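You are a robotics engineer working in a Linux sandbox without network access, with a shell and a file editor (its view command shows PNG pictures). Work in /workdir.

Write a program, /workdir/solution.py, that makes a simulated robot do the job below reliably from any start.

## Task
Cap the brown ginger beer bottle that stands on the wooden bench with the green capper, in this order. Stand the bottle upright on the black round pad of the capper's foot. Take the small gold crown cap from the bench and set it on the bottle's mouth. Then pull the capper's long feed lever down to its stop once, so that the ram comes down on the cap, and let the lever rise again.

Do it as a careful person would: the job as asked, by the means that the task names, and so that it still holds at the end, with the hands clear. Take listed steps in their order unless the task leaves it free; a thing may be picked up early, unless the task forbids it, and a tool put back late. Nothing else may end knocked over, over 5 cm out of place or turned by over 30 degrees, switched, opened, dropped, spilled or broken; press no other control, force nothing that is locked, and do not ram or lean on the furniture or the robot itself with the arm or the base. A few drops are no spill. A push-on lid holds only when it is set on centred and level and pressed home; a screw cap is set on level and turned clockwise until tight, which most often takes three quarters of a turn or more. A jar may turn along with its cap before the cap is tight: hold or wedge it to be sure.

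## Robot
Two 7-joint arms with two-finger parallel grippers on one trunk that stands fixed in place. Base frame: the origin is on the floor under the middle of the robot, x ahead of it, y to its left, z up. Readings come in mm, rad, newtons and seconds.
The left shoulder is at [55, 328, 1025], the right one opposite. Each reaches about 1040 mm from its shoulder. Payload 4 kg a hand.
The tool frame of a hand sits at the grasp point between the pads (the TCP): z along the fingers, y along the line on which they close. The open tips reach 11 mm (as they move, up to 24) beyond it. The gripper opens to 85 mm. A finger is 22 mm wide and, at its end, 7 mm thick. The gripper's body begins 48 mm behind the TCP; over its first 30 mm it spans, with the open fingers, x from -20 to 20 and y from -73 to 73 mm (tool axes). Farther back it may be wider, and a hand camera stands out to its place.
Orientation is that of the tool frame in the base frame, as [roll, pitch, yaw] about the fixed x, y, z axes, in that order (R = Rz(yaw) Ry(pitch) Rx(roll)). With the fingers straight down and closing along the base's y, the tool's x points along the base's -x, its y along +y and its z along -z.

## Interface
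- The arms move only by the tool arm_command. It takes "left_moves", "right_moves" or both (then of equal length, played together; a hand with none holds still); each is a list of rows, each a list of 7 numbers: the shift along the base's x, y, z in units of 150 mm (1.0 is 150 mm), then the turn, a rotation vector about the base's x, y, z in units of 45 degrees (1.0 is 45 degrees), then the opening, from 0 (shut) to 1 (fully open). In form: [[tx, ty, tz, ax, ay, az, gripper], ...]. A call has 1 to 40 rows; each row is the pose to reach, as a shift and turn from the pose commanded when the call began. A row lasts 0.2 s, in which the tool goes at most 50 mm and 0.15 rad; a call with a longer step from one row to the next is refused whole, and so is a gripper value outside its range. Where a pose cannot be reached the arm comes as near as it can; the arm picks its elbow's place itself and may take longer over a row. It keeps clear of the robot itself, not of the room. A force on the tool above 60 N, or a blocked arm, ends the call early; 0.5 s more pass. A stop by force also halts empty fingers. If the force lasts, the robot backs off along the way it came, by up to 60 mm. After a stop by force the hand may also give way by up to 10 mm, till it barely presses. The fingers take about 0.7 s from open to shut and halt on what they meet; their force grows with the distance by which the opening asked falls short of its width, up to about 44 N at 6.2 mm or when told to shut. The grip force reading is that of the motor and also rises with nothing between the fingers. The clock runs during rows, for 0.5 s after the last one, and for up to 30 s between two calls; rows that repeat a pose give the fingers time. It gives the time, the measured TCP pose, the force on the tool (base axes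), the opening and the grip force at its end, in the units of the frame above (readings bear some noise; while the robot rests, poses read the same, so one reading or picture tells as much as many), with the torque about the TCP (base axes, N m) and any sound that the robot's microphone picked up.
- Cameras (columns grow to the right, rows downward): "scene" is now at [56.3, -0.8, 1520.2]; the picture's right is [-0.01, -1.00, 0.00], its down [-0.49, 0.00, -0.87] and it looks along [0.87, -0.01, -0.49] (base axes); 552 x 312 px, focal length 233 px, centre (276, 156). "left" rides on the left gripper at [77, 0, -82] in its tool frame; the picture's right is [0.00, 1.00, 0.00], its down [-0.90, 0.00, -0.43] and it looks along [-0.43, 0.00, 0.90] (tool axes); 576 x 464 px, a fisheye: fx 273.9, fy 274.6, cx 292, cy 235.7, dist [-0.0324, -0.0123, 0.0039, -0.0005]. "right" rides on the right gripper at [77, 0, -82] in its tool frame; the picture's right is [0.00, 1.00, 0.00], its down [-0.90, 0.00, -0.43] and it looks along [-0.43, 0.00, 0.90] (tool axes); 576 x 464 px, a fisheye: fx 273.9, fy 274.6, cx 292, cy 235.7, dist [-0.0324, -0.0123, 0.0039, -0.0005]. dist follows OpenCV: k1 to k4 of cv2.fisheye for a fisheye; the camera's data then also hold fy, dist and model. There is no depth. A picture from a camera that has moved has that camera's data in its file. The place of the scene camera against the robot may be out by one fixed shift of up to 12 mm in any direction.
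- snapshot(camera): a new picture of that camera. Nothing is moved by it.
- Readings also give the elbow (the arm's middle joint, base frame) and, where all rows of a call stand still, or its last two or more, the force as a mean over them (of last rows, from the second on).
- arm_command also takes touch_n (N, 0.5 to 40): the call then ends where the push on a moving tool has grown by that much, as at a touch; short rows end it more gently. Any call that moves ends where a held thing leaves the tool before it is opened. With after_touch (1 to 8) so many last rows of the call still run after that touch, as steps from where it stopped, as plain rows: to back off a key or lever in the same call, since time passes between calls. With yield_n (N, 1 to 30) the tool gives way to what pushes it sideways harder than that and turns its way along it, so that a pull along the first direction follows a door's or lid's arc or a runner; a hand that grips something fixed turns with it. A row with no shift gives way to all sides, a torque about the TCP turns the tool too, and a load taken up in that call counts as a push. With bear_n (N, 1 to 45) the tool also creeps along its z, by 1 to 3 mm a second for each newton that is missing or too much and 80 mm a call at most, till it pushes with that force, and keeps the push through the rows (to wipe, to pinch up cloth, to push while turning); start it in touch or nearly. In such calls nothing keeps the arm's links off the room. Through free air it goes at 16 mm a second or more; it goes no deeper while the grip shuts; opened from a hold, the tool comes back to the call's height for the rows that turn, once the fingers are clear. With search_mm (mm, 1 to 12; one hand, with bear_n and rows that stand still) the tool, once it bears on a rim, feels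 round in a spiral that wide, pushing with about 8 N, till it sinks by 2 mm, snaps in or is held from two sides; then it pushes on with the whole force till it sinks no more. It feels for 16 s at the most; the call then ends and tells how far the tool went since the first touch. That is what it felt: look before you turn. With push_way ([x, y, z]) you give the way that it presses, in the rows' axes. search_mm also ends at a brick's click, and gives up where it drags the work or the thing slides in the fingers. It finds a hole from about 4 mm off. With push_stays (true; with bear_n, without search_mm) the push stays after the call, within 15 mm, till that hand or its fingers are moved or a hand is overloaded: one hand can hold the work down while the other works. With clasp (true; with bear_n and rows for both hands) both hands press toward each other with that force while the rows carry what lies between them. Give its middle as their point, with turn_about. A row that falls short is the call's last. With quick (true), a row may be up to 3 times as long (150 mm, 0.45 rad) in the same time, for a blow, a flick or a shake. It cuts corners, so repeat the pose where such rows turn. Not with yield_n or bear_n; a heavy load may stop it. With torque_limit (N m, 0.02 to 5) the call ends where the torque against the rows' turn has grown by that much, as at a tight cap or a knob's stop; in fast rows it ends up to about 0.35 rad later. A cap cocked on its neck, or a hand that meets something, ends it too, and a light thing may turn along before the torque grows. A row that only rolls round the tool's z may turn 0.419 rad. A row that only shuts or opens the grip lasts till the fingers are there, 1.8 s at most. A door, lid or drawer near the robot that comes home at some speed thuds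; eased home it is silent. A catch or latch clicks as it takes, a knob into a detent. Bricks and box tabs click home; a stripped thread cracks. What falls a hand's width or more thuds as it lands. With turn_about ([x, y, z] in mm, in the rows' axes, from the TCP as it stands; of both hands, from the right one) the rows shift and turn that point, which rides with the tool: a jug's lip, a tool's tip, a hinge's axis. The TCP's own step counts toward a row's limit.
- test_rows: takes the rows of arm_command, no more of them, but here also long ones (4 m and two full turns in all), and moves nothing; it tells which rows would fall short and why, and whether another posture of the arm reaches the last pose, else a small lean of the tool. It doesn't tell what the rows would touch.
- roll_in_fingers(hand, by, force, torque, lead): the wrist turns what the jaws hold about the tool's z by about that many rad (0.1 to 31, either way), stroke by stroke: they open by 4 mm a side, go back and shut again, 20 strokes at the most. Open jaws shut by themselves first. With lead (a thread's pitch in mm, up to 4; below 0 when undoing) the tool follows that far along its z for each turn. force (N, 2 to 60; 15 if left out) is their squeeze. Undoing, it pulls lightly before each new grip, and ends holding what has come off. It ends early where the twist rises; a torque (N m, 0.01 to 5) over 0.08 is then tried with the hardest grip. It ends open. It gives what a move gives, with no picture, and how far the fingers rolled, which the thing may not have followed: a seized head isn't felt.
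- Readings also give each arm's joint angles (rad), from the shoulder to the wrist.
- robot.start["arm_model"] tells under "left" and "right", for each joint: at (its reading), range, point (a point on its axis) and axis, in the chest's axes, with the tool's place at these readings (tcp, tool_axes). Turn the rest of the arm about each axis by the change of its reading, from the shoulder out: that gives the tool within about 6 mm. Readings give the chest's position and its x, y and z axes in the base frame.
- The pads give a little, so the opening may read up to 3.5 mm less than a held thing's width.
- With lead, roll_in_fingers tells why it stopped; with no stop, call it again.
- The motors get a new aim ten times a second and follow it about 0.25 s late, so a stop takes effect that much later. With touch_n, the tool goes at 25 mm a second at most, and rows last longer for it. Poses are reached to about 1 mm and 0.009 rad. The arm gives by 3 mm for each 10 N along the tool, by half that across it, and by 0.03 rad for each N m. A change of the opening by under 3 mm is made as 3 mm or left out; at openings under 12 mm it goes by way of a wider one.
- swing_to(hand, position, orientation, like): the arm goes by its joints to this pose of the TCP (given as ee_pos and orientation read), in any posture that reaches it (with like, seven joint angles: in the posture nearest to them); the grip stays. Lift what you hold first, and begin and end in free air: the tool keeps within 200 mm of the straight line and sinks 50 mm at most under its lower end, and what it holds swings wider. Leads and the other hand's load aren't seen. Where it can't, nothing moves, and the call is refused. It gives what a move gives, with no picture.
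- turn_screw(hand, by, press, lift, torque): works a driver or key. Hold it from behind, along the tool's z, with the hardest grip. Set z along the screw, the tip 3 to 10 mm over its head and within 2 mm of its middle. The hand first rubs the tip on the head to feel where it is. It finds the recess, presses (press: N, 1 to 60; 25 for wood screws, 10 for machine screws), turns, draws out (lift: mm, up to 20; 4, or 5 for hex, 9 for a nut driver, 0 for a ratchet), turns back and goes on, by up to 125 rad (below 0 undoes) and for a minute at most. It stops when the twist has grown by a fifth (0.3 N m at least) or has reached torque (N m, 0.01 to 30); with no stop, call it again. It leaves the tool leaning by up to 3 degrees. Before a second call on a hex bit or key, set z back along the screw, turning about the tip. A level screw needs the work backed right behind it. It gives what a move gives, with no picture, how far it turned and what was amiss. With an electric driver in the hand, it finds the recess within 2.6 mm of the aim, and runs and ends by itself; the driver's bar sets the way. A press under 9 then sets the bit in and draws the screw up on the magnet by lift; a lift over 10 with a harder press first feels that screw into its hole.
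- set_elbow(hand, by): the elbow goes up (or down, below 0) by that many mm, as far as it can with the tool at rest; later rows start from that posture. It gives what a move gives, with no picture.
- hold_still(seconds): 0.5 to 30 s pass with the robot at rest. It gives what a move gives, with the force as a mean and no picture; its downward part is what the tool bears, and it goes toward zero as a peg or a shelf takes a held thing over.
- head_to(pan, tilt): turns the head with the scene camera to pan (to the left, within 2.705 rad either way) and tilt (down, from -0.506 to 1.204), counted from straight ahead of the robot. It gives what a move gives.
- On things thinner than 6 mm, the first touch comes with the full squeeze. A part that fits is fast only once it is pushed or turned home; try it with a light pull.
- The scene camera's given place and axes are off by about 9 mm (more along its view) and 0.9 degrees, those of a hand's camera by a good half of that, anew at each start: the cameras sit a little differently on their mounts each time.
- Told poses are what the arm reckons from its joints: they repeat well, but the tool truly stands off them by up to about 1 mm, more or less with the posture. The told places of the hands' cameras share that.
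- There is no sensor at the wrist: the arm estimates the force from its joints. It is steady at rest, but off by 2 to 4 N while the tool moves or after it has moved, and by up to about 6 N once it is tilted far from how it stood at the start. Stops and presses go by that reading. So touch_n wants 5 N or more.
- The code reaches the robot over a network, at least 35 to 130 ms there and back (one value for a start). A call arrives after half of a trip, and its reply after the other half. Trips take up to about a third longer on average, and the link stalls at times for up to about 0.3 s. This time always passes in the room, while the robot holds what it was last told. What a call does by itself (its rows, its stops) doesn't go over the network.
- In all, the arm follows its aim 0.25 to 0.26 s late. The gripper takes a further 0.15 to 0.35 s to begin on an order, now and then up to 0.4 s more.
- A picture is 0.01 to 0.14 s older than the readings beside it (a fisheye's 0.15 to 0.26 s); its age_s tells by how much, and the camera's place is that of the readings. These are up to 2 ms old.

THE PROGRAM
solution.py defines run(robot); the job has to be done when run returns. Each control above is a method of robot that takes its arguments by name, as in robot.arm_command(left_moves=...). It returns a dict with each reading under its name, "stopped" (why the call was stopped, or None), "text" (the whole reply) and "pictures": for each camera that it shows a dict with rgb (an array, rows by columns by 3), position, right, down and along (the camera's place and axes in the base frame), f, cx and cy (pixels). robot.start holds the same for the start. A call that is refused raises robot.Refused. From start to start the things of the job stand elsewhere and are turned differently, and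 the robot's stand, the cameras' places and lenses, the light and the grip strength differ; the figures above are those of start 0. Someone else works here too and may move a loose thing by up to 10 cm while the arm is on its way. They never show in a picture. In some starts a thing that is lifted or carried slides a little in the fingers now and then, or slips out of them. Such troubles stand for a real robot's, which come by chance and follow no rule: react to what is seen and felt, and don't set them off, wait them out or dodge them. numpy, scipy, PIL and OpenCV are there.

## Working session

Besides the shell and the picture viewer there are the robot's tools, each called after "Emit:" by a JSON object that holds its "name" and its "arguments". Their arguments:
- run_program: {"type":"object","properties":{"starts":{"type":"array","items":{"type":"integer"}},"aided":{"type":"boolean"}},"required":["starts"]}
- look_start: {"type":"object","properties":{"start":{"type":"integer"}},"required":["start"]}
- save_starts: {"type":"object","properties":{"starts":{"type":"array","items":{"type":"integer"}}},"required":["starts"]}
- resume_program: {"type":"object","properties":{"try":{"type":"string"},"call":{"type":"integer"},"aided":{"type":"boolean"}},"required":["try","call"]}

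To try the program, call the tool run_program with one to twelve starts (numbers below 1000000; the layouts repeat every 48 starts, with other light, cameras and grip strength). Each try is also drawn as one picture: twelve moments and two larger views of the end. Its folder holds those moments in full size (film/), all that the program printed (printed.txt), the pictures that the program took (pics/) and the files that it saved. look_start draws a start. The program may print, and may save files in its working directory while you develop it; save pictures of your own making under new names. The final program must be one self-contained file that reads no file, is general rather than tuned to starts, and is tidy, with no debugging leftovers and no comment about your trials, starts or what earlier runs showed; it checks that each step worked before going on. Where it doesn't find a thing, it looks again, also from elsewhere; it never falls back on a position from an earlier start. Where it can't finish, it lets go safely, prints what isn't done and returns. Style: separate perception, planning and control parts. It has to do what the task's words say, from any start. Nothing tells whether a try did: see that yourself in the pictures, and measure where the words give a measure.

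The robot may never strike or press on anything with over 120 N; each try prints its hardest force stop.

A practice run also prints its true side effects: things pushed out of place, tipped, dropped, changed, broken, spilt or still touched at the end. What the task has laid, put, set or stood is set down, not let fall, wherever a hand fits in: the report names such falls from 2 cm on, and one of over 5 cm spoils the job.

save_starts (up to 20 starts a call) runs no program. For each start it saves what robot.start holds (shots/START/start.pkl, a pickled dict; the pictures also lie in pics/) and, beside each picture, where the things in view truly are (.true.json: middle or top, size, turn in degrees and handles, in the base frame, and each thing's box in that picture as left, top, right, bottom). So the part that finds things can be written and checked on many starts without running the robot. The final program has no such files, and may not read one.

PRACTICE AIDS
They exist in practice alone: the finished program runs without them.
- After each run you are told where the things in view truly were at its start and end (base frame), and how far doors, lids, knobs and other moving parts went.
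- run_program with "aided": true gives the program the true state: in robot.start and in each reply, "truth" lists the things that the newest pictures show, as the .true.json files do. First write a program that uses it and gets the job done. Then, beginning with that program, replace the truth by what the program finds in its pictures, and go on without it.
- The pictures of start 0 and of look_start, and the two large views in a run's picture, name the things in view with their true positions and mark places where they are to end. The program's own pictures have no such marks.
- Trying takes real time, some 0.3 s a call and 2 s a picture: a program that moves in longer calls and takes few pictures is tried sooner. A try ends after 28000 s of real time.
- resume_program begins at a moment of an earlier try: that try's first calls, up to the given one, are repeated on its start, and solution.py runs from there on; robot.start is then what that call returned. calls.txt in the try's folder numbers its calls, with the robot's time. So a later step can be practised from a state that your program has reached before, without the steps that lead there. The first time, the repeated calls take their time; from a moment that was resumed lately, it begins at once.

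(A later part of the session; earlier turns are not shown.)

Emit:
{"name": "run_program", "arguments": {"starts": [2017,2020,2023,2026,2029,2032,2035,2038,2041,2044,2047,2050]}}

```text
start 2017: the program ran to its end; ended at 223 s after 102 calls; force stops 0; side effects: none; picture: runs/039_start2017/film.png
truly, at the start (base frame, mm): ginger beer bottle middle [411.0, -59.0, 1011.0], turned -173.0 degrees; bottle capper foot top [590.0, -330.0, 923.0], turned -90.0 degrees; crown cap middle [562.0, -518.0, 908.0], turned 144.0 degrees; left ginger beer bottle's neck top [411.0, -59.0, 1111.0], turned -173.0 degrees; bottle capper lever middle [594.0, -363.0, 1378.0], turned to -0.0 degrees (shut 0.0, open 85.0); gingham jar cover middle [448.0, 367.0, 906.0], its own corners [[531.0, 445.0, 906.0], [374.0, 450.0, 906.0], [366.0, 293.0, 906.0], [524.0, 288.0, 906.0]], 100% lying open; capper ram middle [590.0, -330.0, 1232.0], slid to -0.0 (shut 0.0, open 50.0); fruit press plate middle [550.0, 80.0, 1250.0], slid to 0.0 (shut 0.0, open 172.0); fruit press crank middle [502.0, 80.0, 1312.0], turned to 0.0 degrees (shut 0.0, open 360.0); ice cream maker lid middle [697.0, 470.0, 1073.0], turned to -0.0 degrees (shut 0.0, open 100.0); gingham jar cover middle [448.0, 607.0, 905.0], its own corners [[524.0, 692.0, 906.0], [367.0, 683.0, 906.0], [373.0, 526.0, 906.0], [531.0, 535.0, 906.0]], 100% lying open; ice cream paddle middle [700.0, 470.0, 1010.0], turned to -0.0 degrees (shut 0.0, open 360.0); can crusher ram middle [550.0, -670.0, 1166.0], slid to -0.0 (shut 0.0, open 115.0); ice cream maker middle [696.0, 470.0, 986.0], turned -90.0 degrees; food tin middle [86.0, -576.0, 895.0], turned 173.0 degrees
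truly, at the end (base frame, mm): ginger beer bottle middle [590.0, -331.0, 1029.0], turned 147.0 degrees; bottle capper foot top [590.0, -330.0, 923.0], turned -90.0 degrees; left ginger beer bottle's neck top [590.0, -331.0, 1129.0], turned 147.0 degrees; bottle capper lever middle [594.0, -363.0, 1378.0], turned to -0.0 degrees (shut 0.0, open 85.0); capper ram middle [590.0, -330.0, 1232.0], slid to 0.0 (shut 0.0, open 50.0); pickle jar middle [783.0, -282.0, 1549.0], turned -129.0 degrees; gingham jar cover middle [448.0, 367.0, 906.0], its own corners [[531.0, 445.0, 906.0], [374.0, 450.0, 906.0], [366.0, 293.0, 906.0], [524.0, 288.0, 906.0]], 100% lying open; pickle jar middle [782.0, -383.0, 1549.0], turned -50.0 degrees; storage jar middle [795.0, -166.0, 1562.0], turned -92.0 degrees; pickle jar middle [779.0, -486.0, 1549.0], turned -66.0 degrees; gingham jar cover middle [448.0, 607.0, 905.0], its own corners [[524.0, 692.0, 906.0], [367.0, 683.0, 906.0], [373.0, 526.0, 906.0], [531.0, 535.0, 906.0]], 100% lying open; ice cream maker lid middle [697.0, 470.0, 1073.0], turned to -0.0 degrees (shut 0.0, open 100.0); fruit press plate middle [550.0, 80.0, 1250.0], slid to 0.0 (shut 0.0, open 172.0); fruit press crank middle [502.0, 80.0, 1312.0], turned to 0.0 degrees (shut 0.0, open 360.0); ice cream maker middle [696.0, 470.0, 986.0], turned -90.0 degrees; can crusher lever middle [554.0, -703.0, 1346.0], turned to -0.0 degrees (shut 0.0, open 85.0)
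truly, parts that move: bottle capper lever turns from 0 (shut) to 85 (open) degrees: -0 at the start, -0 to 54.8 on the way, -0 at the end; capper ram slides from 0 (shut) to 50 (open) mm: -0 at the start, -0 to 32.2 on the way, 0 at the end; fruit press plate slides from 0 (shut) to 172 (open) mm: 0 at the start, 0 to 0 on the way, 0 at the end; fruit press crank turns from 0 (shut) to 360 (open) degrees: 0 at the start, 0 to 0 on the way, 0 at the end; ice cream maker lid turns from 0 (shut) to 100 (open) degrees: -0 at the start, -0 to -0 on the way, -0 at the end; ice cream paddle turns from 0 (shut) to 360 (open) degrees: -0 at the start, -0 to -0 on the way, -0 at the end; can crusher ram slides from 0 (shut) to 115 (open) mm: -0 at the start, -0 to -0 on the way, -0 at the end; can crusher lever turns from 0 (shut) to 85 (open) degrees: -0 at the start, -0 to -0 on the way, -0 at the end
Done: the bottle stands capped on the pad.

start 2020: the program ran to its end; ended at 194 s after 92 calls; force stops 0; side effects: none; picture: runs/039_start2020/film.png
truly, at the start (base frame, mm): ginger beer bottle middle [348.0, 270.0, 1011.0], turned 65.0 degrees; bottle capper foot top [651.0, 255.0, 923.0], turned -45.0 degrees; crown cap middle [426.0, 140.0, 908.0], turned 14.0 degrees; left ginger beer bottle's neck top [348.0, 270.0, 1111.0], turned 65.0 degrees; bottle capper lever middle [676.0, 234.0, 1378.0], turned to -0.0 degrees (shut 0.0, open 85.0); jam jar middle [399.0, -344.0, 1209.0], turned -159.0 degrees; jam jar middle [470.0, -274.0, 1209.0], turned -179.0 degrees; jam jar middle [327.0, -421.0, 1209.0], turned -143.0 degrees; jam jar middle [469.0, -424.0, 1209.0], turned -118.0 degrees; jam jar middle [538.0, -351.0, 1209.0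], turned -85.0 degrees; fruit press plate middle [332.0, 516.0, 1250.0], slid to 0.0 (shut 0.0, open 172.0); jam jar middle [396.0, -494.0, 1209.0], turned -113.0 degrees; capper ram middle [651.0, 255.0, 1232.0], slid to -0.0 (shut 0.0, open 50.0); strawberry middle [619.0, 506.0, 925.0], turned -133.0 degrees; strawberry middle [616.0, 537.0, 923.0], turned 137.0 degrees; berry bowl middle [636.0, 523.0, 926.0], turned -135.0 degrees
truly, at the end (base frame, mm): ginger beer bottle middle [651.0, 254.0, 1029.0], turned 36.0 degrees; bottle capper foot top [651.0, 255.0, 923.0], turned -45.0 degrees; crown cap middle [-49497.0, -76650.0, -99997.0], turned 24.0 degrees; left ginger beer bottle's neck top [651.0, 254.0, 1129.0], turned 36.0 degrees; bottle capper lever middle [676.0, 234.0, 1378.0], turned to -0.0 degrees (shut 0.0, open 85.0); jam jar middle [470.0, -274.0, 1209.0], turned -179.0 degrees; capper ram middle [651.0, 255.0, 1232.0], slid to 0.0 (shut 0.0, open 50.0); jam jar middle [399.0, -344.0, 1209.0], turned -159.0 degrees; food tin middle [468.0, -276.0, 895.0], turned -142.0 degrees; food tin middle [396.0, -347.0, 895.0], turned -180.0 degrees; jam jar middle [538.0, -351.0, 1209.0], turned -85.0 degrees; jam jar middle [469.0, -424.0, 1209.0], turned -118.0 degrees; food tin middle [542.0, -350.0, 895.0], turned -168.0 degrees; food tin middle [328.0, -419.0, 895.0], turned 180.0 degrees; food tin middle [468.0, -421.0, 895.0], turned -108.0 degrees; fruit press crank middle [298.0, 482.0, 1312.0], turned to 0.0 degrees (shut 0.0, open 360.0)
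truly, parts that move: bottle capper lever turns from 0 (shut) to 85 (open) degrees: -0 at the start, -0 to 54.9 on the way, -0 at the end; fruit press plate slides from 0 (shut) to 172 (open) mm: 0 at the start, 0 to 0 on the way, 0 at the end; capper ram slides from 0 (shut) to 50 (open) mm: -0 at the start, -0 to 32.3 on the way, 0 at the end; can crusher ram slides from 0 (shut) to 115 (open) mm: -0 at the start, -0 to -0 on the way, -0 at the end; fruit press crank turns from 0 (shut) to 360 (open) degrees: 0 at the start, 0 to 0 on the way, 0 at the end; can crusher lever turns from 0 (shut) to 85 (open) degrees: -0 at the start, -0 to -0 on the way, -0 at the end
Done: the bottle stands capped on the pad.

start 2023: the program ran to its end; ended at 197 s after 98 calls; force stops 0; side effects: none; picture: runs/039_start2023/film.png
truly, at the start (base frame, mm): ginger beer bottle middle [489.0, 211.0, 1011.0], turned -146.0 degrees; bottle capper foot top [686.0, 290.0, 923.0], turned -45.0 degrees; crown cap middle [767.0, 74.0, 908.0], turned -102.0 degrees; left ginger beer bottle's neck top [489.0, 211.0, 1111.0], turned -146.0 degrees; bottle capper lever middle [712.0, 270.0, 1378.0], turned to -0.0 degrees (shut 0.0, open 85.0); jam jar middle [434.0, -309.0, 1209.0], turned -159.0 degrees; jam jar middle [362.0, -385.0, 1209.0], turned -143.0 degrees; jam jar middle [505.0, -239.0, 1209.0], turned -179.0 degrees; jam jar middle [504.0, -389.0, 1209.0], turned -118.0 degrees; jam jar middle [431.0, -458.0, 1209.0], turned -113.0 degrees; jam jar middle [286.0, -457.0, 1209.0], turned -179.0 degrees; jam jar middle [574.0, -316.0, 1209.0], turned -85.0 degrees; fruit press plate middle [368.0, 552.0, 1250.0], slid to 0.0 (shut 0.0, open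 172.0); jam jar middle [359.0, -531.0, 1209.0], turned -131.0 degrees; storage jar middle [419.0, -355.0, 1550.0], turned -133.0 degrees; storage jar middle [506.0, -261.0, 1550.0], turned -139.0 degrees
truly, at the end (base frame, mm): ginger beer bottle middle [686.0, 290.0, 1029.0], turned -162.0 degrees; bottle capper foot top [686.0, 290.0, 923.0], turned -45.0 degrees; left ginger beer bottle's neck top [686.0, 290.0, 1129.0], turned -162.0 degrees; bottle capper lever middle [712.0, 270.0, 1378.0], turned to -0.0 degrees (shut 0.0, open 85.0); capper ram middle [686.0, 290.0, 1232.0], slid to 0.0 (shut 0.0, open 50.0); pickle jar middle [788.0, 460.0, 1549.0], turned -84.0 degrees; pickle jar middle [859.0, 388.0, 1549.0], turned -5.0 degrees; pickle jar middle [929.0, 313.0, 1549.0], turned -21.0 degrees; can crusher ram middle [898.0, 21.0, 1166.0], slid to -0.0 (shut 0.0, open 115.0); fruit press crank middle [334.0, 517.0, 1312.0], turned to 0.0 degrees (shut 0.0, open 360.0); jam jar middle [505.0, -239.0, 1209.0], turned -179.0 degrees; fruit press plate middle [368.0, 552.0, 1250.0], slid to 0.0 (shut 0.0, open 172.0); can crusher lever middle [924.0, 1.0, 1346.0], turned to -0.0 degrees (shut 0.0, open 85.0)
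truly, parts that move: bottle capper lever turns from 0 (shut) to 85 (open) degrees: -0 at the start, -0 to 54.9 on the way, -0 at the end; fruit press plate slides from 0 (shut) to 172 (open) mm: 0 at the start, 0 to 0 on the way, 0 at the end; capper ram slides from 0 (shut) to 50 (open) mm: -0 at the start, -0 to 32.3 on the way, 0 at the end; can crusher ram slides from 0 (shut) to 115 (open) mm: -0 at the start, -0 to -0 on the way, -0 at the end; fruit press crank turns from 0 (shut) to 360 (open) degrees: 0 at the start, 0 to 0 on the way, 0 at the end; can crusher lever turns from 0 (shut) to 85 (open) degrees: -0 at the start, -0 to -0 on the way, -0 at the end
Done: the bottle stands capped on the pad.

start 2026: the program ran to its end; ended at 179 s after 88 calls; force stops 0; side effects: none; picture: runs/039_start2026/film.png
truly, at the start (base frame, mm): ginger beer bottle middle [460.0, -44.0, 1011.0], turned 54.0 degrees; bottle capper foot top [690.0, -330.0, 923.0], turned -90.0 degrees; crown cap middle [461.0, -243.0, 908.0], turned 0.0 degrees; left ginger beer bottle's neck top [460.0, -44.0, 1111.0], turned 54.0 degrees; bottle capper lever middle [694.0, -363.0, 1378.0], turned to -0.0 degrees (shut 0.0, open 85.0); gingham jar cover middle [548.0, 367.0, 906.0], its own corners [[631.0, 445.0, 906.0], [474.0, 450.0, 906.0], [466.0, 293.0, 906.0], [624.0, 288.0, 906.0]], 100% lying open; capper ram middle [690.0, -330.0, 1232.0], slid to -0.0 (shut 0.0, open 50.0); food tin middle [186.0, -576.0, 895.0], turned 173.0 degrees; fruit press crank middle [602.0, 80.0, 1312.0], turned to 0.0 degrees (shut 0.0, open 360.0); gingham jar cover middle [548.0, 607.0, 905.0], its own corners [[624.0, 692.0, 906.0], [467.0, 683.0, 906.0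], [473.0, 526.0, 906.0], [631.0, 535.0, 906.0]], 100% lying open; fruit press plate middle [650.0, 80.0, 1250.0], slid to 0.0 (shut 0.0, open 172.0); ice cream maker switch middle [687.0, 502.0, 940.0], turned to -9.0 degrees (shut -9.0, open 9.0); can crusher ram middle [650.0, -670.0, 1166.0], slid to -0.0 (shut 0.0, open 115.0); food tin middle [84.0, -575.0, 895.0], turned 135.0 degrees; ice cream maker lid middle [797.0, 470.0, 1073.0], turned to -0.0 degrees (shut 0.0, open 100.0)
truly, at the end (base frame, mm): ginger beer bottle middle [689.0, -330.0, 1029.0], turned 99.0 degrees; bottle capper foot top [690.0, -330.0, 923.0], turned -90.0 degrees; crown cap middle [-89150.0, -19250.0, -99997.0], turned 25.0 degrees; left ginger beer bottle's neck top [689.0, -330.0, 1129.0], turned 99.0 degrees; bottle capper lever middle [694.0, -363.0, 1378.0], turned to -0.0 degrees (shut 0.0, open 85.0); capper ram middle [690.0, -330.0, 1232.0], slid to 0.0 (shut 0.0, open 50.0); pickle jar middle [883.0, -282.0, 1549.0], turned -129.0 degrees; pickle jar middle [882.0, -383.0, 1549.0], turned -50.0 degrees; storage jar middle [895.0, -166.0, 1562.0], turned -92.0 degrees; pickle jar middle [879.0, -486.0, 1549.0], turned -66.0 degrees; fruit press crank middle [602.0, 80.0, 1312.0], turned to 0.0 degrees (shut 0.0, open 360.0); fruit press plate middle [650.0, 80.0, 1250.0], slid to 0.0 (shut 0.0, open 172.0); can crusher lever middle [654.0, -703.0, 1346.0], turned to -0.0 degrees (shut 0.0, open 85.0)
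truly, parts that move: bottle capper lever turns from 0 (shut) to 85 (open) degrees: -0 at the start, -0 to 54.8 on the way, -0 at the end; capper ram slides from 0 (shut) to 50 (open) mm: -0 at the start, -0 to 32.2 on the way, 0 at the end; fruit press crank turns from 0 (shut) to 360 (open) degrees: 0 at the start, 0 to 0 on the way, 0 at the end; fruit press plate slides from 0 (shut) to 172 (open) mm: 0 at the start, 0 to 0 on the way, 0 at the end; ice cream maker switch turns from -9 (shut) to 9 (open) degrees: -9 at the start, -9 to -9 on the way, -9 at the end; can crusher ram slides from 0 (shut) to 115 (open) mm: -0 at the start, -0 to -0 on the way, -0 at the end; ice cream maker lid turns from 0 (shut) to 100 (open) degrees: -0 at the start, -0 to -0 on the way, -0 at the end; can crusher lever turns from 0 (shut) to 85 (open) degrees: -0 at the start, -0 to -0 on the way, -0 at the end
Done: the bottle stands capped on the pad.

start 2029: the program ran to its end; ended at 184 s after 88 calls; force stops 0; side effects: none; picture: runs/039_start2029/film.png
truly, at the start (base frame, mm): ginger beer bottle middle [378.0, 277.0, 1011.0], turned 112.0 degrees; bottle capper foot top [651.0, 255.0, 923.0], turned -45.0 degrees; crown cap middle [681.0, -37.0, 908.0], turned 107.0 degrees; left ginger beer bottle's neck top [378.0, 277.0, 1111.0], turned 112.0 degrees; bottle capper lever middle [676.0, 234.0, 1378.0], turned to -0.0 degrees (shut 0.0, open 85.0); jam jar middle [399.0, -344.0, 1209.0], turned -159.0 degrees; jam jar middle [470.0, -274.0, 1209.0], turned -179.0 degrees; jam jar middle [327.0, -421.0, 1209.0], turned -143.0 degrees; capper ram middle [651.0, 255.0, 1232.0], slid to -0.0 (shut 0.0, open 50.0); jam jar middle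 [469.0, -424.0, 1209.0], turned -118.0 degrees; jam jar middle [538.0, -351.0, 1209.0], turned -85.0 degrees; jam jar middle [396.0, -494.0, 1209.0], turned -113.0 degrees; fruit press plate middle [332.0, 516.0, 1250.0], slid to 0.0 (shut 0.0, open 172.0); strawberry middle [619.0, 506.0, 925.0], turned -133.0 degrees; strawberry middle [655.0, 502.0, 924.0], turned -45.0 degrees; fruit press crank middle [298.0, 482.0, 1312.0], turned to 0.0 degrees (shut 0.0, open 360.0)
truly, at the end (base frame, mm): ginger beer bottle middle [651.0, 254.0, 1029.0], turned 82.0 degrees; bottle capper foot top [651.0, 255.0, 923.0], turned -45.0 degrees; crown cap middle [-49497.0, -76650.0, -99997.0], turned 152.0 degrees; left ginger beer bottle's neck top [651.0, 254.0, 1129.0], turned 82.0 degrees; bottle capper lever middle [676.0, 234.0, 1378.0], turned to -0.0 degrees (shut 0.0, open 85.0); pickle jar middle [753.0, 425.0, 1549.0], turned -84.0 degrees; hops jar clip middle [641.0, 480.0, 1591.0], turned to -0.0 degrees (shut 0.0, open 80.0); pickle jar middle [823.0, 353.0, 1549.0], turned -5.0 degrees; capper ram middle [651.0, 255.0, 1232.0], slid to 0.0 (shut 0.0, open 50.0); storage jar middle [680.0, 515.0, 1562.0], turned -47.0 degrees; hops jar lid middle [680.0, 515.0, 1634.0], turned to -0.0 degrees (shut 0.0, open 125.0); pickle jar middle [894.0, 278.0, 1549.0], turned -21.0 degrees; yeast jar clip middle [549.0, 575.0, 1591.0], turned to -0.0 degrees (shut 0.0, open 80.0); storage jar middle [589.0, 608.0, 1562.0], turned -50.0 degrees; yeast jar lid middle [589.0, 608.0, 1634.0], turned to -0.0 degrees (shut 0.0, open 125.0); fruit press crank middle [298.0, 482.0, 1312.0], turned to 0.0 degrees (shut 0.0, open 360.0)
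truly, parts that move: bottle capper lever turns from 0 (shut) to 85 (open) degrees: -0 at the start, -0 to 54.9 on the way, -0 at the end; capper ram slides from 0 (shut) to 50 (open) mm: -0 at the start, -0 to 32.3 on the way, 0 at the end; fruit press plate slides from 0 (shut) to 172 (open) mm: 0 at the start, 0 to 0 on the way, 0 at the end; fruit press crank turns from 0 (shut) to 360 (open) degrees: 0 at the start, 0 to 0 on the way, 0 at the end; can crusher ram slides from 0 (shut) to 115 (open) mm: -0 at the start, -0 to -0 on the way, -0 at the end; can crusher lever turns from 0 (shut) to 85 (open) degrees: -0 at the start, -0 to -0 on the way, -0 at the end; hops jar clip turns from 0 (shut) to 80 (open) degrees: -0 at the start, -0 to -0 on the way, -0 at the end; hops jar lid turns from 0 (shut) to 125 (open) degrees: -0 at the start, -0 to -0 on the way, -0 at the end
Done: the bottle stands capped on the pad.

start 2032: the program ran to its end; ended at 187 s after 93 calls; force stops 0; side effects: none; picture: runs/039_start2032/film.png
truly, at the start (base frame, mm): ginger beer bottle middle [354.0, 318.0, 1011.0], turned 20.0 degrees; bottle capper foot top [686.0, 290.0, 923.0], turned -45.0 degrees; crown cap middle [643.0, 31.0, 908.0], turned -141.0 degrees; left ginger beer bottle's neck top [354.0, 318.0, 1111.0], turned 20.0 degrees; bottle capper lever middle [712.0, 270.0, 1378.0], turned to -0.0 degrees (shut 0.0, open 85.0); jam jar middle [434.0, -309.0, 1209.0], turned -159.0 degrees; jam jar middle [362.0, -385.0, 1209.0], turned -143.0 degrees; jam jar middle [505.0, -239.0, 1209.0], turned -179.0 degrees; jam jar middle [504.0, -389.0, 1209.0], turned -118.0 degrees; jam jar middle [431.0, -458.0, 1209.0], turned -113.0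 degrees; jam jar middle [286.0, -457.0, 1209.0], turned -179.0 degrees; jam jar middle [574.0, -316.0, 1209.0], turned -85.0 degrees; fruit press plate middle [368.0, 552.0, 1250.0], slid to 0.0 (shut 0.0, open 172.0); fruit press crank middle [334.0, 517.0, 1312.0], turned to 0.0 degrees (shut 0.0, open 360.0); jam jar middle [359.0, -531.0, 1209.0], turned -131.0 degrees; storage jar middle [506.0, -261.0, 1550.0], turned -139.0 degrees
truly, at the end (base frame, mm): ginger beer bottle middle [684.0, 288.0, 1029.0], turned -25.0 degrees; bottle capper foot top [686.0, 290.0, 923.0], turned -45.0 degrees; crown cap middle [-49462.0, -76615.0, -99996.0], turned -108.0 degrees; left ginger beer bottle's neck top [684.0, 288.0, 1129.0], turned -25.0 degrees; bottle capper lever middle [712.0, 270.0, 1378.0], turned to -0.0 degrees (shut 0.0, open 85.0); capper ram middle [686.0, 290.0, 1232.0], slid to 0.0 (shut 0.0, open 50.0); fruit press crank middle [334.0, 517.0, 1312.0], turned to 0.0 degrees (shut 0.0, open 360.0); fruit press plate middle [368.0, 552.0, 1250.0], slid to 0.0 (shut 0.0, open 172.0); can crusher lever middle [924.0, 1.0, 1346.0], turned to -0.0 degrees (shut 0.0, open 85.0)
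truly, parts that move: bottle capper lever turns from 0 (shut) to 85 (open) degrees: -0 at the start, -0 to 54.9 on the way, -0 at the end; fruit press plate slides from 0 (shut) to 172 (open) mm: 0 at the start, 0 to 0 on the way, 0 at the end; fruit press crank turns from 0 (shut) to 360 (open) degrees: 0 at the start, 0 to 0 on the way, 0 at the end; capper ram slides from 0 (shut) to 50 (open) mm: -0 at the start, -0 to 32.3 on the way, 0 at the end; can crusher ram slides from 0 (shut) to 115 (open) mm: -0 at the start, -0 to -0 on the way, -0 at the end; can crusher lever turns from 0 (shut) to 85 (open) degrees: -0 at the start, -0 to -0 on the way, -0 at the end; hops jar clip turns from 0 (shut) to 80 (open) degrees: -0 at the start, -0 to -0 on the way, -0 at the end; yeast jar clip turns from 0 (shut) to 80 (open) degrees: -0 at the start, -0 to -0 on the way, -0 at the end
Done: the bottle stands capped on the pad.

start 2035: the program ran to its end; ended at 212 s after 96 calls; force stops 0; side effects: none; picture: runs/039_start2035/film.png
truly, at the start (base frame, mm): ginger beer bottle middle [406.0, 308.0, 1011.0], turned -177.0 degrees; bottle capper foot top [686.0, 290.0, 923.0], turned -45.0 degrees; crown cap middle [812.0, 185.0, 908.0], turned 44.0 degrees; left ginger beer bottle's neck top [406.0, 308.0, 1111.0], turned -177.0 degrees; bottle capper lever middle [712.0, 270.0, 1378.0], turned to -0.0 degrees (shut 0.0, open 85.0); jam jar middle [434.0, -309.0, 1209.0], turned -159.0 degrees; jam jar middle [362.0, -385.0, 1209.0], turned -143.0 degrees; jam jar middle [505.0, -239.0, 1209.0], turned -179.0 degrees; jam jar middle [504.0, -389.0, 1209.0], turned -118.0 degrees; jam jar middle [431.0, -458.0, 1209.0], turned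 -113.0 degrees; jam jar middle [286.0, -457.0, 1209.0], turned -179.0 degrees; jam jar middle [574.0, -316.0, 1209.0], turned -85.0 degrees; fruit press plate middle [368.0, 552.0, 1250.0], slid to 0.0 (shut 0.0, open 172.0); fruit press crank middle [334.0, 517.0, 1312.0], turned to 0.0 degrees (shut 0.0, open 360.0); jam jar middle [359.0, -531.0, 1209.0], turned -131.0 degrees; capper ram middle [686.0, 290.0, 1232.0], slid to -0.0 (shut 0.0, open 50.0)
truly, at the end (base frame, mm): ginger beer bottle middle [686.0, 291.0, 1029.0], turned 138.0 degrees; bottle capper foot top [686.0, 290.0, 923.0], turned -45.0 degrees; crown cap middle [-49462.0, -76615.0, -99996.0], turned 60.0 degrees; left ginger beer bottle's neck top [686.0, 291.0, 1129.0], turned 138.0 degrees; bottle capper lever middle [712.0, 270.0, 1378.0], turned to -0.0 degrees (shut 0.0, open 85.0); capper ram middle [686.0, 290.0, 1232.0], slid to 0.0 (shut 0.0, open 50.0); fruit press plate middle [368.0, 552.0, 1250.0], slid to 0.0 (shut 0.0, open 172.0); fruit press crank middle [334.0, 517.0, 1312.0], turned to 0.0 degrees (shut 0.0, open 360.0); strawberry middle [654.0, 541.0, 925.0], turned -133.0 degrees; can crusher lever middle [924.0, 1.0, 1346.0], turned to -0.0 degrees (shut 0.0, open 85.0); strawberry middle [652.0, 573.0, 923.0], turned 137.0 degrees; strawberry middle [690.0, 538.0, 924.0], turned -45.0 degrees; berry bowl middle [672.0, 559.0, 926.0], turned -135.0 degrees
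truly, parts that move: bottle capper lever turns from 0 (shut) to 85 (open) degrees: -0 at the start, -0 to 54.8 on the way, -0 at the end; fruit press plate slides from 0 (shut) to 172 (open) mm: 0 at the start, 0 to 0 on the way, 0 at the end; fruit press crank turns from 0 (shut) to 360 (open) degrees: 0 at the start, 0 to 0 on the way, 0 at the end; capper ram slides from 0 (shut) to 50 (open) mm: -0 at the start, -0 to 32.3 on the way, 0 at the end; can crusher ram slides from 0 (shut) to 115 (open) mm: -0 at the start, -0 to -0 on the way, -0 at the end; can crusher lever turns from 0 (shut) to 85 (open) degrees: -0 at the start, -0 to -0 on the way, -0 at the end
Done: the bottle stands capped on the pad.

start 2038: the program ran to its end; ended at 184 s after 90 calls; force stops 0; side effects: none; picture: runs/039_start2038/film.png
truly, at the start (base frame, mm): ginger beer bottle middle [430.0, -210.0, 1011.0], turned 130.0 degrees; bottle capper foot top [640.0, -330.0, 923.0], turned -90.0 degrees; crown cap middle [436.0, -329.0, 908.0], turned -86.0 degrees; left ginger beer bottle's neck top [430.0, -210.0, 1111.0], turned 130.0 degrees; bottle capper lever middle [644.0, -363.0, 1378.0], turned to -0.0 degrees (shut 0.0, open 85.0); gingham jar cover middle [498.0, 367.0, 906.0], its own corners [[581.0, 445.0, 906.0], [424.0, 450.0, 906.0], [416.0, 293.0, 906.0], [574.0, 288.0, 906.0]], 100% lying open; capper ram middle [640.0, -330.0, 1232.0], slid to -0.0 (shut 0.0, open 50.0); fruit press crank middle [552.0, 80.0, 1312.0], turned to 0.0 degrees (shut 0.0, open 360.0); fruit press plate middle [600.0, 80.0, 1250.0], slid to 0.0 (shut 0.0, open 172.0); ice cream maker switch middle [637.0, 502.0, 940.0], turned to -9.0 degrees (shut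 -9.0, open 9.0); gingham jar cover middle [498.0, 607.0, 905.0], its own corners [[574.0, 692.0, 906.0], [417.0, 683.0, 906.0], [423.0, 526.0, 906.0], [581.0, 535.0, 906.0]], 100% lying open; ice cream maker lid middle [747.0, 470.0, 1073.0], turned to -0.0 degrees (shut 0.0, open 100.0); can crusher ram middle [600.0, -670.0, 1166.0], slid to -0.0 (shut 0.0, open 115.0); food tin middle [136.0, -576.0, 895.0], turned 173.0 degrees; ice cream paddle middle [750.0, 470.0, 1010.0], turned to -0.0 degrees (shut 0.0, open 360.0); ice cream maker middle [746.0, 470.0, 986.0], turned -90.0 degrees
truly, at the end (base frame, mm): ginger beer bottle middle [640.0, -329.0, 1029.0], turned 170.0 degrees; bottle capper foot top [640.0, -330.0, 923.0], turned -90.0 degrees; crown cap middle [-89200.0, -19250.0, -99997.0], turned -31.0 degrees; left ginger beer bottle's neck top [640.0, -329.0, 1129.0], turned 170.0 degrees; bottle capper lever middle [644.0, -363.0, 1378.0], turned to -0.0 degrees (shut 0.0, open 85.0); capper ram middle [640.0, -330.0, 1232.0], slid to 0.0 (shut 0.0, open 50.0); pickle jar middle [833.0, -282.0, 1549.0], turned -129.0 degrees; pickle jar middle [832.0, -383.0, 1549.0], turned -50.0 degrees; storage jar middle [845.0, -166.0, 1562.0], turned -92.0 degrees; pickle jar middle [829.0, -486.0, 1549.0], turned -66.0 degrees; hops jar lid middle [845.0, -166.0, 1634.0], turned to -0.0 degrees (shut 0.0, open 125.0); sloe gin bottle middle [822.0, -260.0, 1915.0], turned -74.0 degrees; fruit press crank middle [552.0, 80.0, 1312.0], turned to 0.0 degrees (shut 0.0, open 360.0); fruit press plate middle [600.0, 80.0, 1250.0], slid to 0.0 (shut 0.0, open 172.0); can crusher lever middle [604.0, -703.0, 1346.0], turned to -0.0 degrees (shut 0.0, open 85.0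); sloe gin bottle middle [829.0, -162.0, 1915.0], turned -52.0 degrees
truly, parts that move: bottle capper lever turns from 0 (shut) to 85 (open) degrees: -0 at the start, -0 to 54.8 on the way, -0 at the end; capper ram slides from 0 (shut) to 50 (open) mm: -0 at the start, -0 to 32.2 on the way, 0 at the end; fruit press crank turns from 0 (shut) to 360 (open) degrees: 0 at the start, 0 to 0 on the way, 0 at the end; fruit press plate slides from 0 (shut) to 172 (open) mm: 0 at the start, 0 to 0 on the way, 0 at the end; ice cream maker switch turns from -9 (shut) to 9 (open) degrees: -9 at the start, -9 to -9 on the way, -9 at the end; ice cream maker lid turns from 0 (shut) to 100 (open) degrees: -0 at the start, -0 to -0 on the way, -0 at the end; can crusher ram slides from 0 (shut) to 115 (open) mm: -0 at the start, -0 to -0 on the way, -0 at the end; ice cream paddle turns from 0 (shut) to 360 (open) degrees: -0 at the start, -0 to -0 on the way, -0 at the end
Done: the bottle stands capped on the pad.

start 2041: the program ran to its end; ended at 65 s after 40 calls; force stops 0; side effects: none; picture: runs/039_start2041/film.png
truly, at the start (base frame, mm): ginger beer bottle middle [419.0, 221.0, 1011.0], turned -62.0 degrees; bottle capper foot top [651.0, 255.0, 923.0], turned -45.0 degrees; crown cap middle [750.0, -4.0, 908.0], turned -149.0 degrees; left ginger beer bottle's neck top [419.0, 221.0, 1111.0], turned -62.0 degrees; bottle capper lever middle [676.0, 234.0, 1378.0], turned to -0.0 degrees (shut 0.0, open 85.0); jam jar middle [399.0, -344.0, 1209.0], turned -159.0 degrees; jam jar middle [470.0, -274.0, 1209.0], turned -179.0 degrees; jam jar middle [327.0, -421.0, 1209.0], turned -143.0 degrees; jam jar middle [469.0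, -424.0, 1209.0], turned -118.0 degrees; jam jar middle [538.0, -351.0, 1209.0], turned -85.0 degrees; fruit press plate middle [332.0, 516.0, 1250.0], slid to 0.0 (shut 0.0, open 172.0); fruit press crank middle [298.0, 482.0, 1312.0], turned to 0.0 degrees (shut 0.0, open 360.0); jam jar middle [396.0, -494.0, 1209.0], turned -113.0 degrees; capper ram middle [651.0, 255.0, 1232.0], slid to -0.0 (shut 0.0, open 50.0); strawberry middle [619.0, 506.0, 925.0], turned -133.0 degrees; strawberry middle [616.0, 537.0, 923.0], turned 137.0 degrees
truly, at the end (base frame, mm): ginger beer bottle middle [650.0, 255.0, 1029.0], turned -92.0 degrees; bottle capper foot top [651.0, 255.0, 923.0], turned -45.0 degrees; left ginger beer bottle's neck top [650.0, 255.0, 1129.0], turned -92.0 degrees; bottle capper lever middle [676.0, 234.0, 1378.0], turned to -0.0 degrees (shut 0.0, open 85.0); capper ram middle [651.0, 255.0, 1232.0], slid to -0.0 (shut 0.0, open 50.0); fruit press plate middle [332.0, 516.0, 1250.0], slid to 0.0 (shut 0.0, open 172.0); can crusher ram middle [863.0, -14.0, 1166.0], slid to -0.0 (shut 0.0, open 115.0); strawberry middle [619.0, 506.0, 925.0], turned -133.0 degrees; strawberry middle [655.0, 502.0, 924.0], turned -45.0 degrees; strawberry middle [616.0, 537.0, 923.0], turned 137.0 degrees; berry bowl middle [636.0, 523.0, 926.0], turned -135.0 degrees; strawberry middle [654.0, 540.0, 926.0], turned 45.0 degrees; can crusher lever middle [888.0, -34.0, 1346.0], turned to -0.0 degrees (shut 0.0, open 85.0)
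truly, parts that move: bottle capper lever turns from 0 (shut) to 85 (open) degrees: -0 at the start, -0 to -0 on the way, -0 at the end; fruit press plate slides from 0 (shut) to 172 (open) mm: 0 at the start, 0 to 0 on the way, 0 at the end; fruit press crank turns from 0 (shut) to 360 (open) degrees: 0 at the start, 0 to 0 on the way, 0 at the end; capper ram slides from 0 (shut) to 50 (open) mm: -0 at the start, -0 to -0 on the way, -0 at the end; can crusher ram slides from 0 (shut) to 115 (open) mm: -0 at the start, -0 to -0 on the way, -0 at the end; can crusher lever turns from 0 (shut) to 85 (open) degrees: -0 at the start, -0 to -0 on the way, -0 at the end
Could not set the cap on the bottle yet: no free way leads there
Could not set the cap on the bottle yet: no free way leads there
Could not set the cap on the bottle yet: no free way leads there
Could not set the cap on the bottle yet: no free way leads there
Could not set the cap on the bottle yet: no free way leads there
Could not set the cap on the bottle yet: no free way leads there
Could not set the cap on the bottle yet: no free way leads there
Not done: set the cap on the bottle; pull the lever; let the lever rise.

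start 2044: the program ran to its end; ended at 195 s after 89 calls; force stops 0; side effects: none; picture: runs/039_start2044/film.png
truly, at the start (base frame, mm): ginger beer bottle middle [297.0, 305.0, 1011.0], turned 60.0 degrees; bottle capper foot top [651.0, 255.0, 923.0], turned -45.0 degrees; crown cap middle [578.0, 337.0, 908.0], turned 114.0 degrees; left ginger beer bottle's neck top [297.0, 305.0, 1111.0], turned 60.0 degrees; bottle capper lever middle [676.0, 234.0, 1378.0], turned to -0.0 degrees (shut 0.0, open 85.0); jam jar middle [399.0, -344.0, 1209.0], turned -159.0 degrees; jam jar middle [470.0, -274.0, 1209.0], turned -179.0 degrees; jam jar middle [327.0, -421.0, 1209.0], turned -143.0 degrees; jam jar middle [469.0, -424.0, 1209.0], turned -118.0 degrees; jam jar middle [538.0, -351.0, 1209.0], turned -85.0 degrees; fruit press plate middle [332.0, 516.0, 1250.0], slid to 0.0 (shut 0.0, open 172.0); fruit press crank middle [298.0, 482.0, 1312.0], turned to 0.0 degrees (shut 0.0, open 360.0); jam jar middle [396.0, -494.0, 1209.0], turned -113.0 degrees; capper ram middle [651.0, 255.0, 1232.0], slid to -0.0 (shut 0.0, open 50.0); strawberry middle [619.0, 506.0, 925.0], turned -133.0 degrees; strawberry middle [616.0, 537.0, 923.0], turned 137.0 degrees
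truly, at the end (base frame, mm): ginger beer bottle middle [651.0, 256.0, 1029.0], turned 34.0 degrees; bottle capper foot top [651.0, 255.0, 923.0], turned -45.0 degrees; crown cap middle [-49497.0, -76650.0, -99996.0], turned 107.0 degrees; left ginger beer bottle's neck top [651.0, 256.0, 1129.0], turned 34.0 degrees; bottle capper lever middle [676.0, 234.0, 1378.0], turned to -0.0 degrees (shut 0.0, open 85.0); capper ram middle [651.0, 255.0, 1232.0], slid to 0.0 (shut 0.0, open 50.0); food tin middle [468.0, -276.0, 895.0], turned -142.0 degrees; food tin middle [396.0, -347.0, 895.0], turned -180.0 degrees; fruit press crank middle [298.0, 482.0, 1312.0], turned to 0.0 degrees (shut 0.0, open 360.0); fruit press plate middle [332.0, 516.0, 1250.0], slid to 0.0 (shut 0.0, open 172.0); food tin middle [328.0, -419.0, 895.0], turned 180.0 degrees; can crusher lever middle [888.0, -34.0, 1346.0], turned to -0.0 degrees (shut 0.0, open 85.0)
truly, parts that move: bottle capper lever turns from 0 (shut) to 85 (open) degrees: -0 at the start, -0 to 54.7 on the way, -0 at the end; fruit press plate slides from 0 (shut) to 172 (open) mm: 0 at the start, 0 to 0 on the way, 0 at the end; fruit press crank turns from 0 (shut) to 360 (open) degrees: 0 at the start, 0 to 0 on the way, 0 at the end; capper ram slides from 0 (shut) to 50 (open) mm: -0 at the start, -0 to 32.2 on the way, 0 at the end; can crusher ram slides from 0 (shut) to 115 (open) mm: -0 at the start, -0 to -0 on the way, -0 at the end; can crusher lever turns from 0 (shut) to 85 (open) degrees: -0 at the start, -0 to -0 on the way, -0 at the end
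Done: the bottle stands capped on the pad.

start 2047: the program ran to its end; ended at 191 s after 88 calls; force stops 0; side effects: none; picture: runs/039_start2047/film.png
truly, at the start (base frame, mm): ginger beer bottle middle [409.0, 245.0, 1011.0], turned 24.0 degrees; bottle capper foot top [651.0, 255.0, 923.0], turned -45.0 degrees; crown cap middle [675.0, -54.0, 908.0], turned -21.0 degrees; left ginger beer bottle's neck top [409.0, 245.0, 1111.0], turned 24.0 degrees; bottle capper lever middle [676.0, 234.0, 1378.0], turned to -0.0 degrees (shut 0.0, open 85.0); jam jar middle [399.0, -344.0, 1209.0], turned -159.0 degrees; jam jar middle [470.0, -274.0, 1209.0], turned -179.0 degrees; jam jar middle [327.0, -421.0, 1209.0], turned -143.0 degrees; jam jar middle [469.0, -424.0, 1209.0], turned -118.0 degrees; jam jar middle [538.0, -351.0, 1209.0], turned -85.0 degrees; fruit press plate middle [332.0, 516.0, 1250.0], slid to 0.0 (shut 0.0, open 172.0); fruit press crank middle [298.0, 482.0, 1312.0], turned to 0.0 degrees (shut 0.0, open 360.0); jam jar middle [396.0, -494.0, 1209.0], turned -113.0 degrees; storage jar middle [471.0, -297.0, 1550.0], turned -139.0 degrees; capper ram middle [651.0, 255.0, 1232.0], slid to -0.0 (shut 0.0, open 50.0); jam jar middle [324.0, -566.0, 1209.0], turned -131.0 degrees
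truly, at the end (base frame, mm): ginger beer bottle middle [650.0, 255.0, 1029.0], turned -5.0 degrees; bottle capper foot top [651.0, 255.0, 923.0], turned -45.0 degrees; crown cap middle [-49497.0, -76650.0, -99997.0], turned 10.0 degrees; left ginger beer bottle's neck top [650.0, 255.0, 1129.0], turned -5.0 degrees; bottle capper lever middle [676.0, 234.0, 1378.0], turned to -0.0 degrees (shut 0.0, open 85.0); capper ram middle [651.0, 255.0, 1232.0], slid to 0.0 (shut 0.0, open 50.0); storage jar middle [589.0, 608.0, 1562.0], turned -50.0 degrees; jam jar middle [470.0, -274.0, 1209.0], turned -179.0 degrees; fruit press crank middle [298.0, 482.0, 1312.0], turned to 0.0 degrees (shut 0.0, open 360.0); jam jar middle [399.0, -344.0, 1209.0], turned -159.0 degrees; fruit press plate middle [332.0, 516.0, 1250.0], slid to 0.0 (shut 0.0, open 172.0); malt jar clip middle [462.0, 664.0, 1591.0], turned to -0.0 degrees (shut 0.0, open 80.0); storage jar middle [498.0, 702.0, 1562.0], turned -43.0 degrees; can crusher lever middle [888.0, -34.0, 1346.0], turned to -0.0 degrees (shut 0.0, open 85.0)
truly, parts that move: bottle capper lever turns from 0 (shut) to 85 (open) degrees: -0 at the start, -0 to 54.8 on the way, -0 at the end; fruit press plate slides from 0 (shut) to 172 (open) mm: 0 at the start, 0 to 0 on the way, 0 at the end; fruit press crank turns from 0 (shut) to 360 (open) degrees: 0 at the start, 0 to 0 on the way, 0 at the end; capper ram slides from 0 (shut) to 50 (open) mm: -0 at the start, -0 to 32.3 on the way, 0 at the end; can crusher ram slides from 0 (shut) to 115 (open) mm: -0 at the start, -0 to -0 on the way, -0 at the end; hops jar clip turns from 0 (shut) to 80 (open) degrees: -0 at the start, -0 to -0 on the way, -0 at the end; can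 crusher lever turns from 0 (shut) to 85 (open) degrees: -0 at the start, -0 to -0 on the way, -0 at the end; malt jar clip turns from 0 (shut) to 80 (open) degrees: -0 at the start, -0 to -0 on the way, -0 at the end
Done: the bottle stands capped on the pad.

start 2050: the program ran to its end; ended at 200 s after 98 calls; force stops 0; side effects: none; picture: runs/039_start2050/film.png
truly, at the start (base frame, mm): ginger beer bottle middle [586.0, 343.0, 1011.0], turned 163.0 degrees; bottle capper foot top [651.0, 255.0, 923.0], turned -45.0 degrees; crown cap middle [680.0, 24.0, 908.0], turned -126.0 degrees; left ginger beer bottle's neck top [586.0, 343.0, 1111.0], turned 163.0 degrees; bottle capper lever middle [676.0, 234.0, 1378.0], turned to -0.0 degrees (shut 0.0, open 85.0); jam jar middle [399.0, -344.0, 1209.0], turned -159.0 degrees; jam jar middle [470.0, -274.0, 1209.0], turned -179.0 degrees; jam jar middle [327.0, -421.0, 1209.0], turned -143.0 degrees; jam jar middle [469.0, -424.0, 1209.0], turned -118.0 degrees; jam jar middle [538.0, -351.0, 1209.0], turned -85.0 degrees; fruit press plate middle [332.0, 516.0, 1250.0], slid to 0.0 (shut 0.0, open 172.0); jam jar middle [396.0, -494.0, 1209.0], turned -113.0 degrees; capper ram middle [651.0, 255.0, 1232.0], slid to -0.0 (shut 0.0, open 50.0); strawberry middle [619.0, 506.0, 925.0], turned -133.0 degrees; strawberry middle [616.0, 537.0, 923.0], turned 137.0 degrees; berry bowl middle [636.0, 523.0, 926.0], turned -135.0 degrees
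truly, at the end (base frame, mm): ginger beer bottle middle [651.0, 253.0, 1029.0], turned 162.0 degrees; bottle capper foot top [651.0, 255.0, 923.0], turned -45.0 degrees; crown cap middle [-49497.0, -76650.0, -99996.0], turned -110.0 degrees; left ginger beer bottle's neck top [651.0, 253.0, 1129.0], turned 162.0 degrees; bottle capper lever middle [676.0, 234.0, 1378.0], turned to -0.0 degrees (shut 0.0, open 85.0); jam jar middle [399.0, -344.0, 1209.0], turned -159.0 degrees; jam jar middle [470.0, -274.0, 1209.0], turned -179.0 degrees; jam jar middle [327.0, -421.0, 1209.0], turned -143.0 degrees; jam jar middle [469.0, -424.0, 1209.0], turned -118.0 degrees; jam jar middle [538.0, -351.0, 1209.0], turned -85.0 degrees; pickle jar middle [753.0, 425.0, 1549.0], turned -84.0 degrees; pickle jar middle [823.0, 353.0, 1549.0], turned -5.0 degrees; capper ram middle [651.0, 255.0, 1232.0], slid to 0.0 (shut 0.0, open 50.0); jam jar middle [396.0, -494.0, 1209.0], turned -113.0 degrees; fruit press crank middle [298.0, 482.0, 1312.0], turned to 0.0 degrees (shut 0.0, open 360.0); food tin middle [396.0, -347.0, 895.0], turned -180.0 degrees
truly, parts that move: bottle capper lever turns from 0 (shut) to 85 (open) degrees: -0 at the start, -0 to 54.9 on the way, -0 at the end; fruit press plate slides from 0 (shut) to 172 (open) mm: 0 at the start, 0 to 0 on the way, 0 at the end; capper ram slides from 0 (shut) to 50 (open) mm: -0 at the start, -0 to 32.3 on the way, 0 at the end; can crusher ram slides from 0 (shut) to 115 (open) mm: -0 at the start, -0 to -0 on the way, -0 at the end; can crusher lever turns from 0 (shut) to 85 (open) degrees: -0 at the start, -0 to -0 on the way, -0 at the end; fruit press crank turns from 0 (shut) to 360 (open) degrees: 0 at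 the start, 0 to 0 on the way, 0 at the end
Done: the bottle stands capped on the pad.
```

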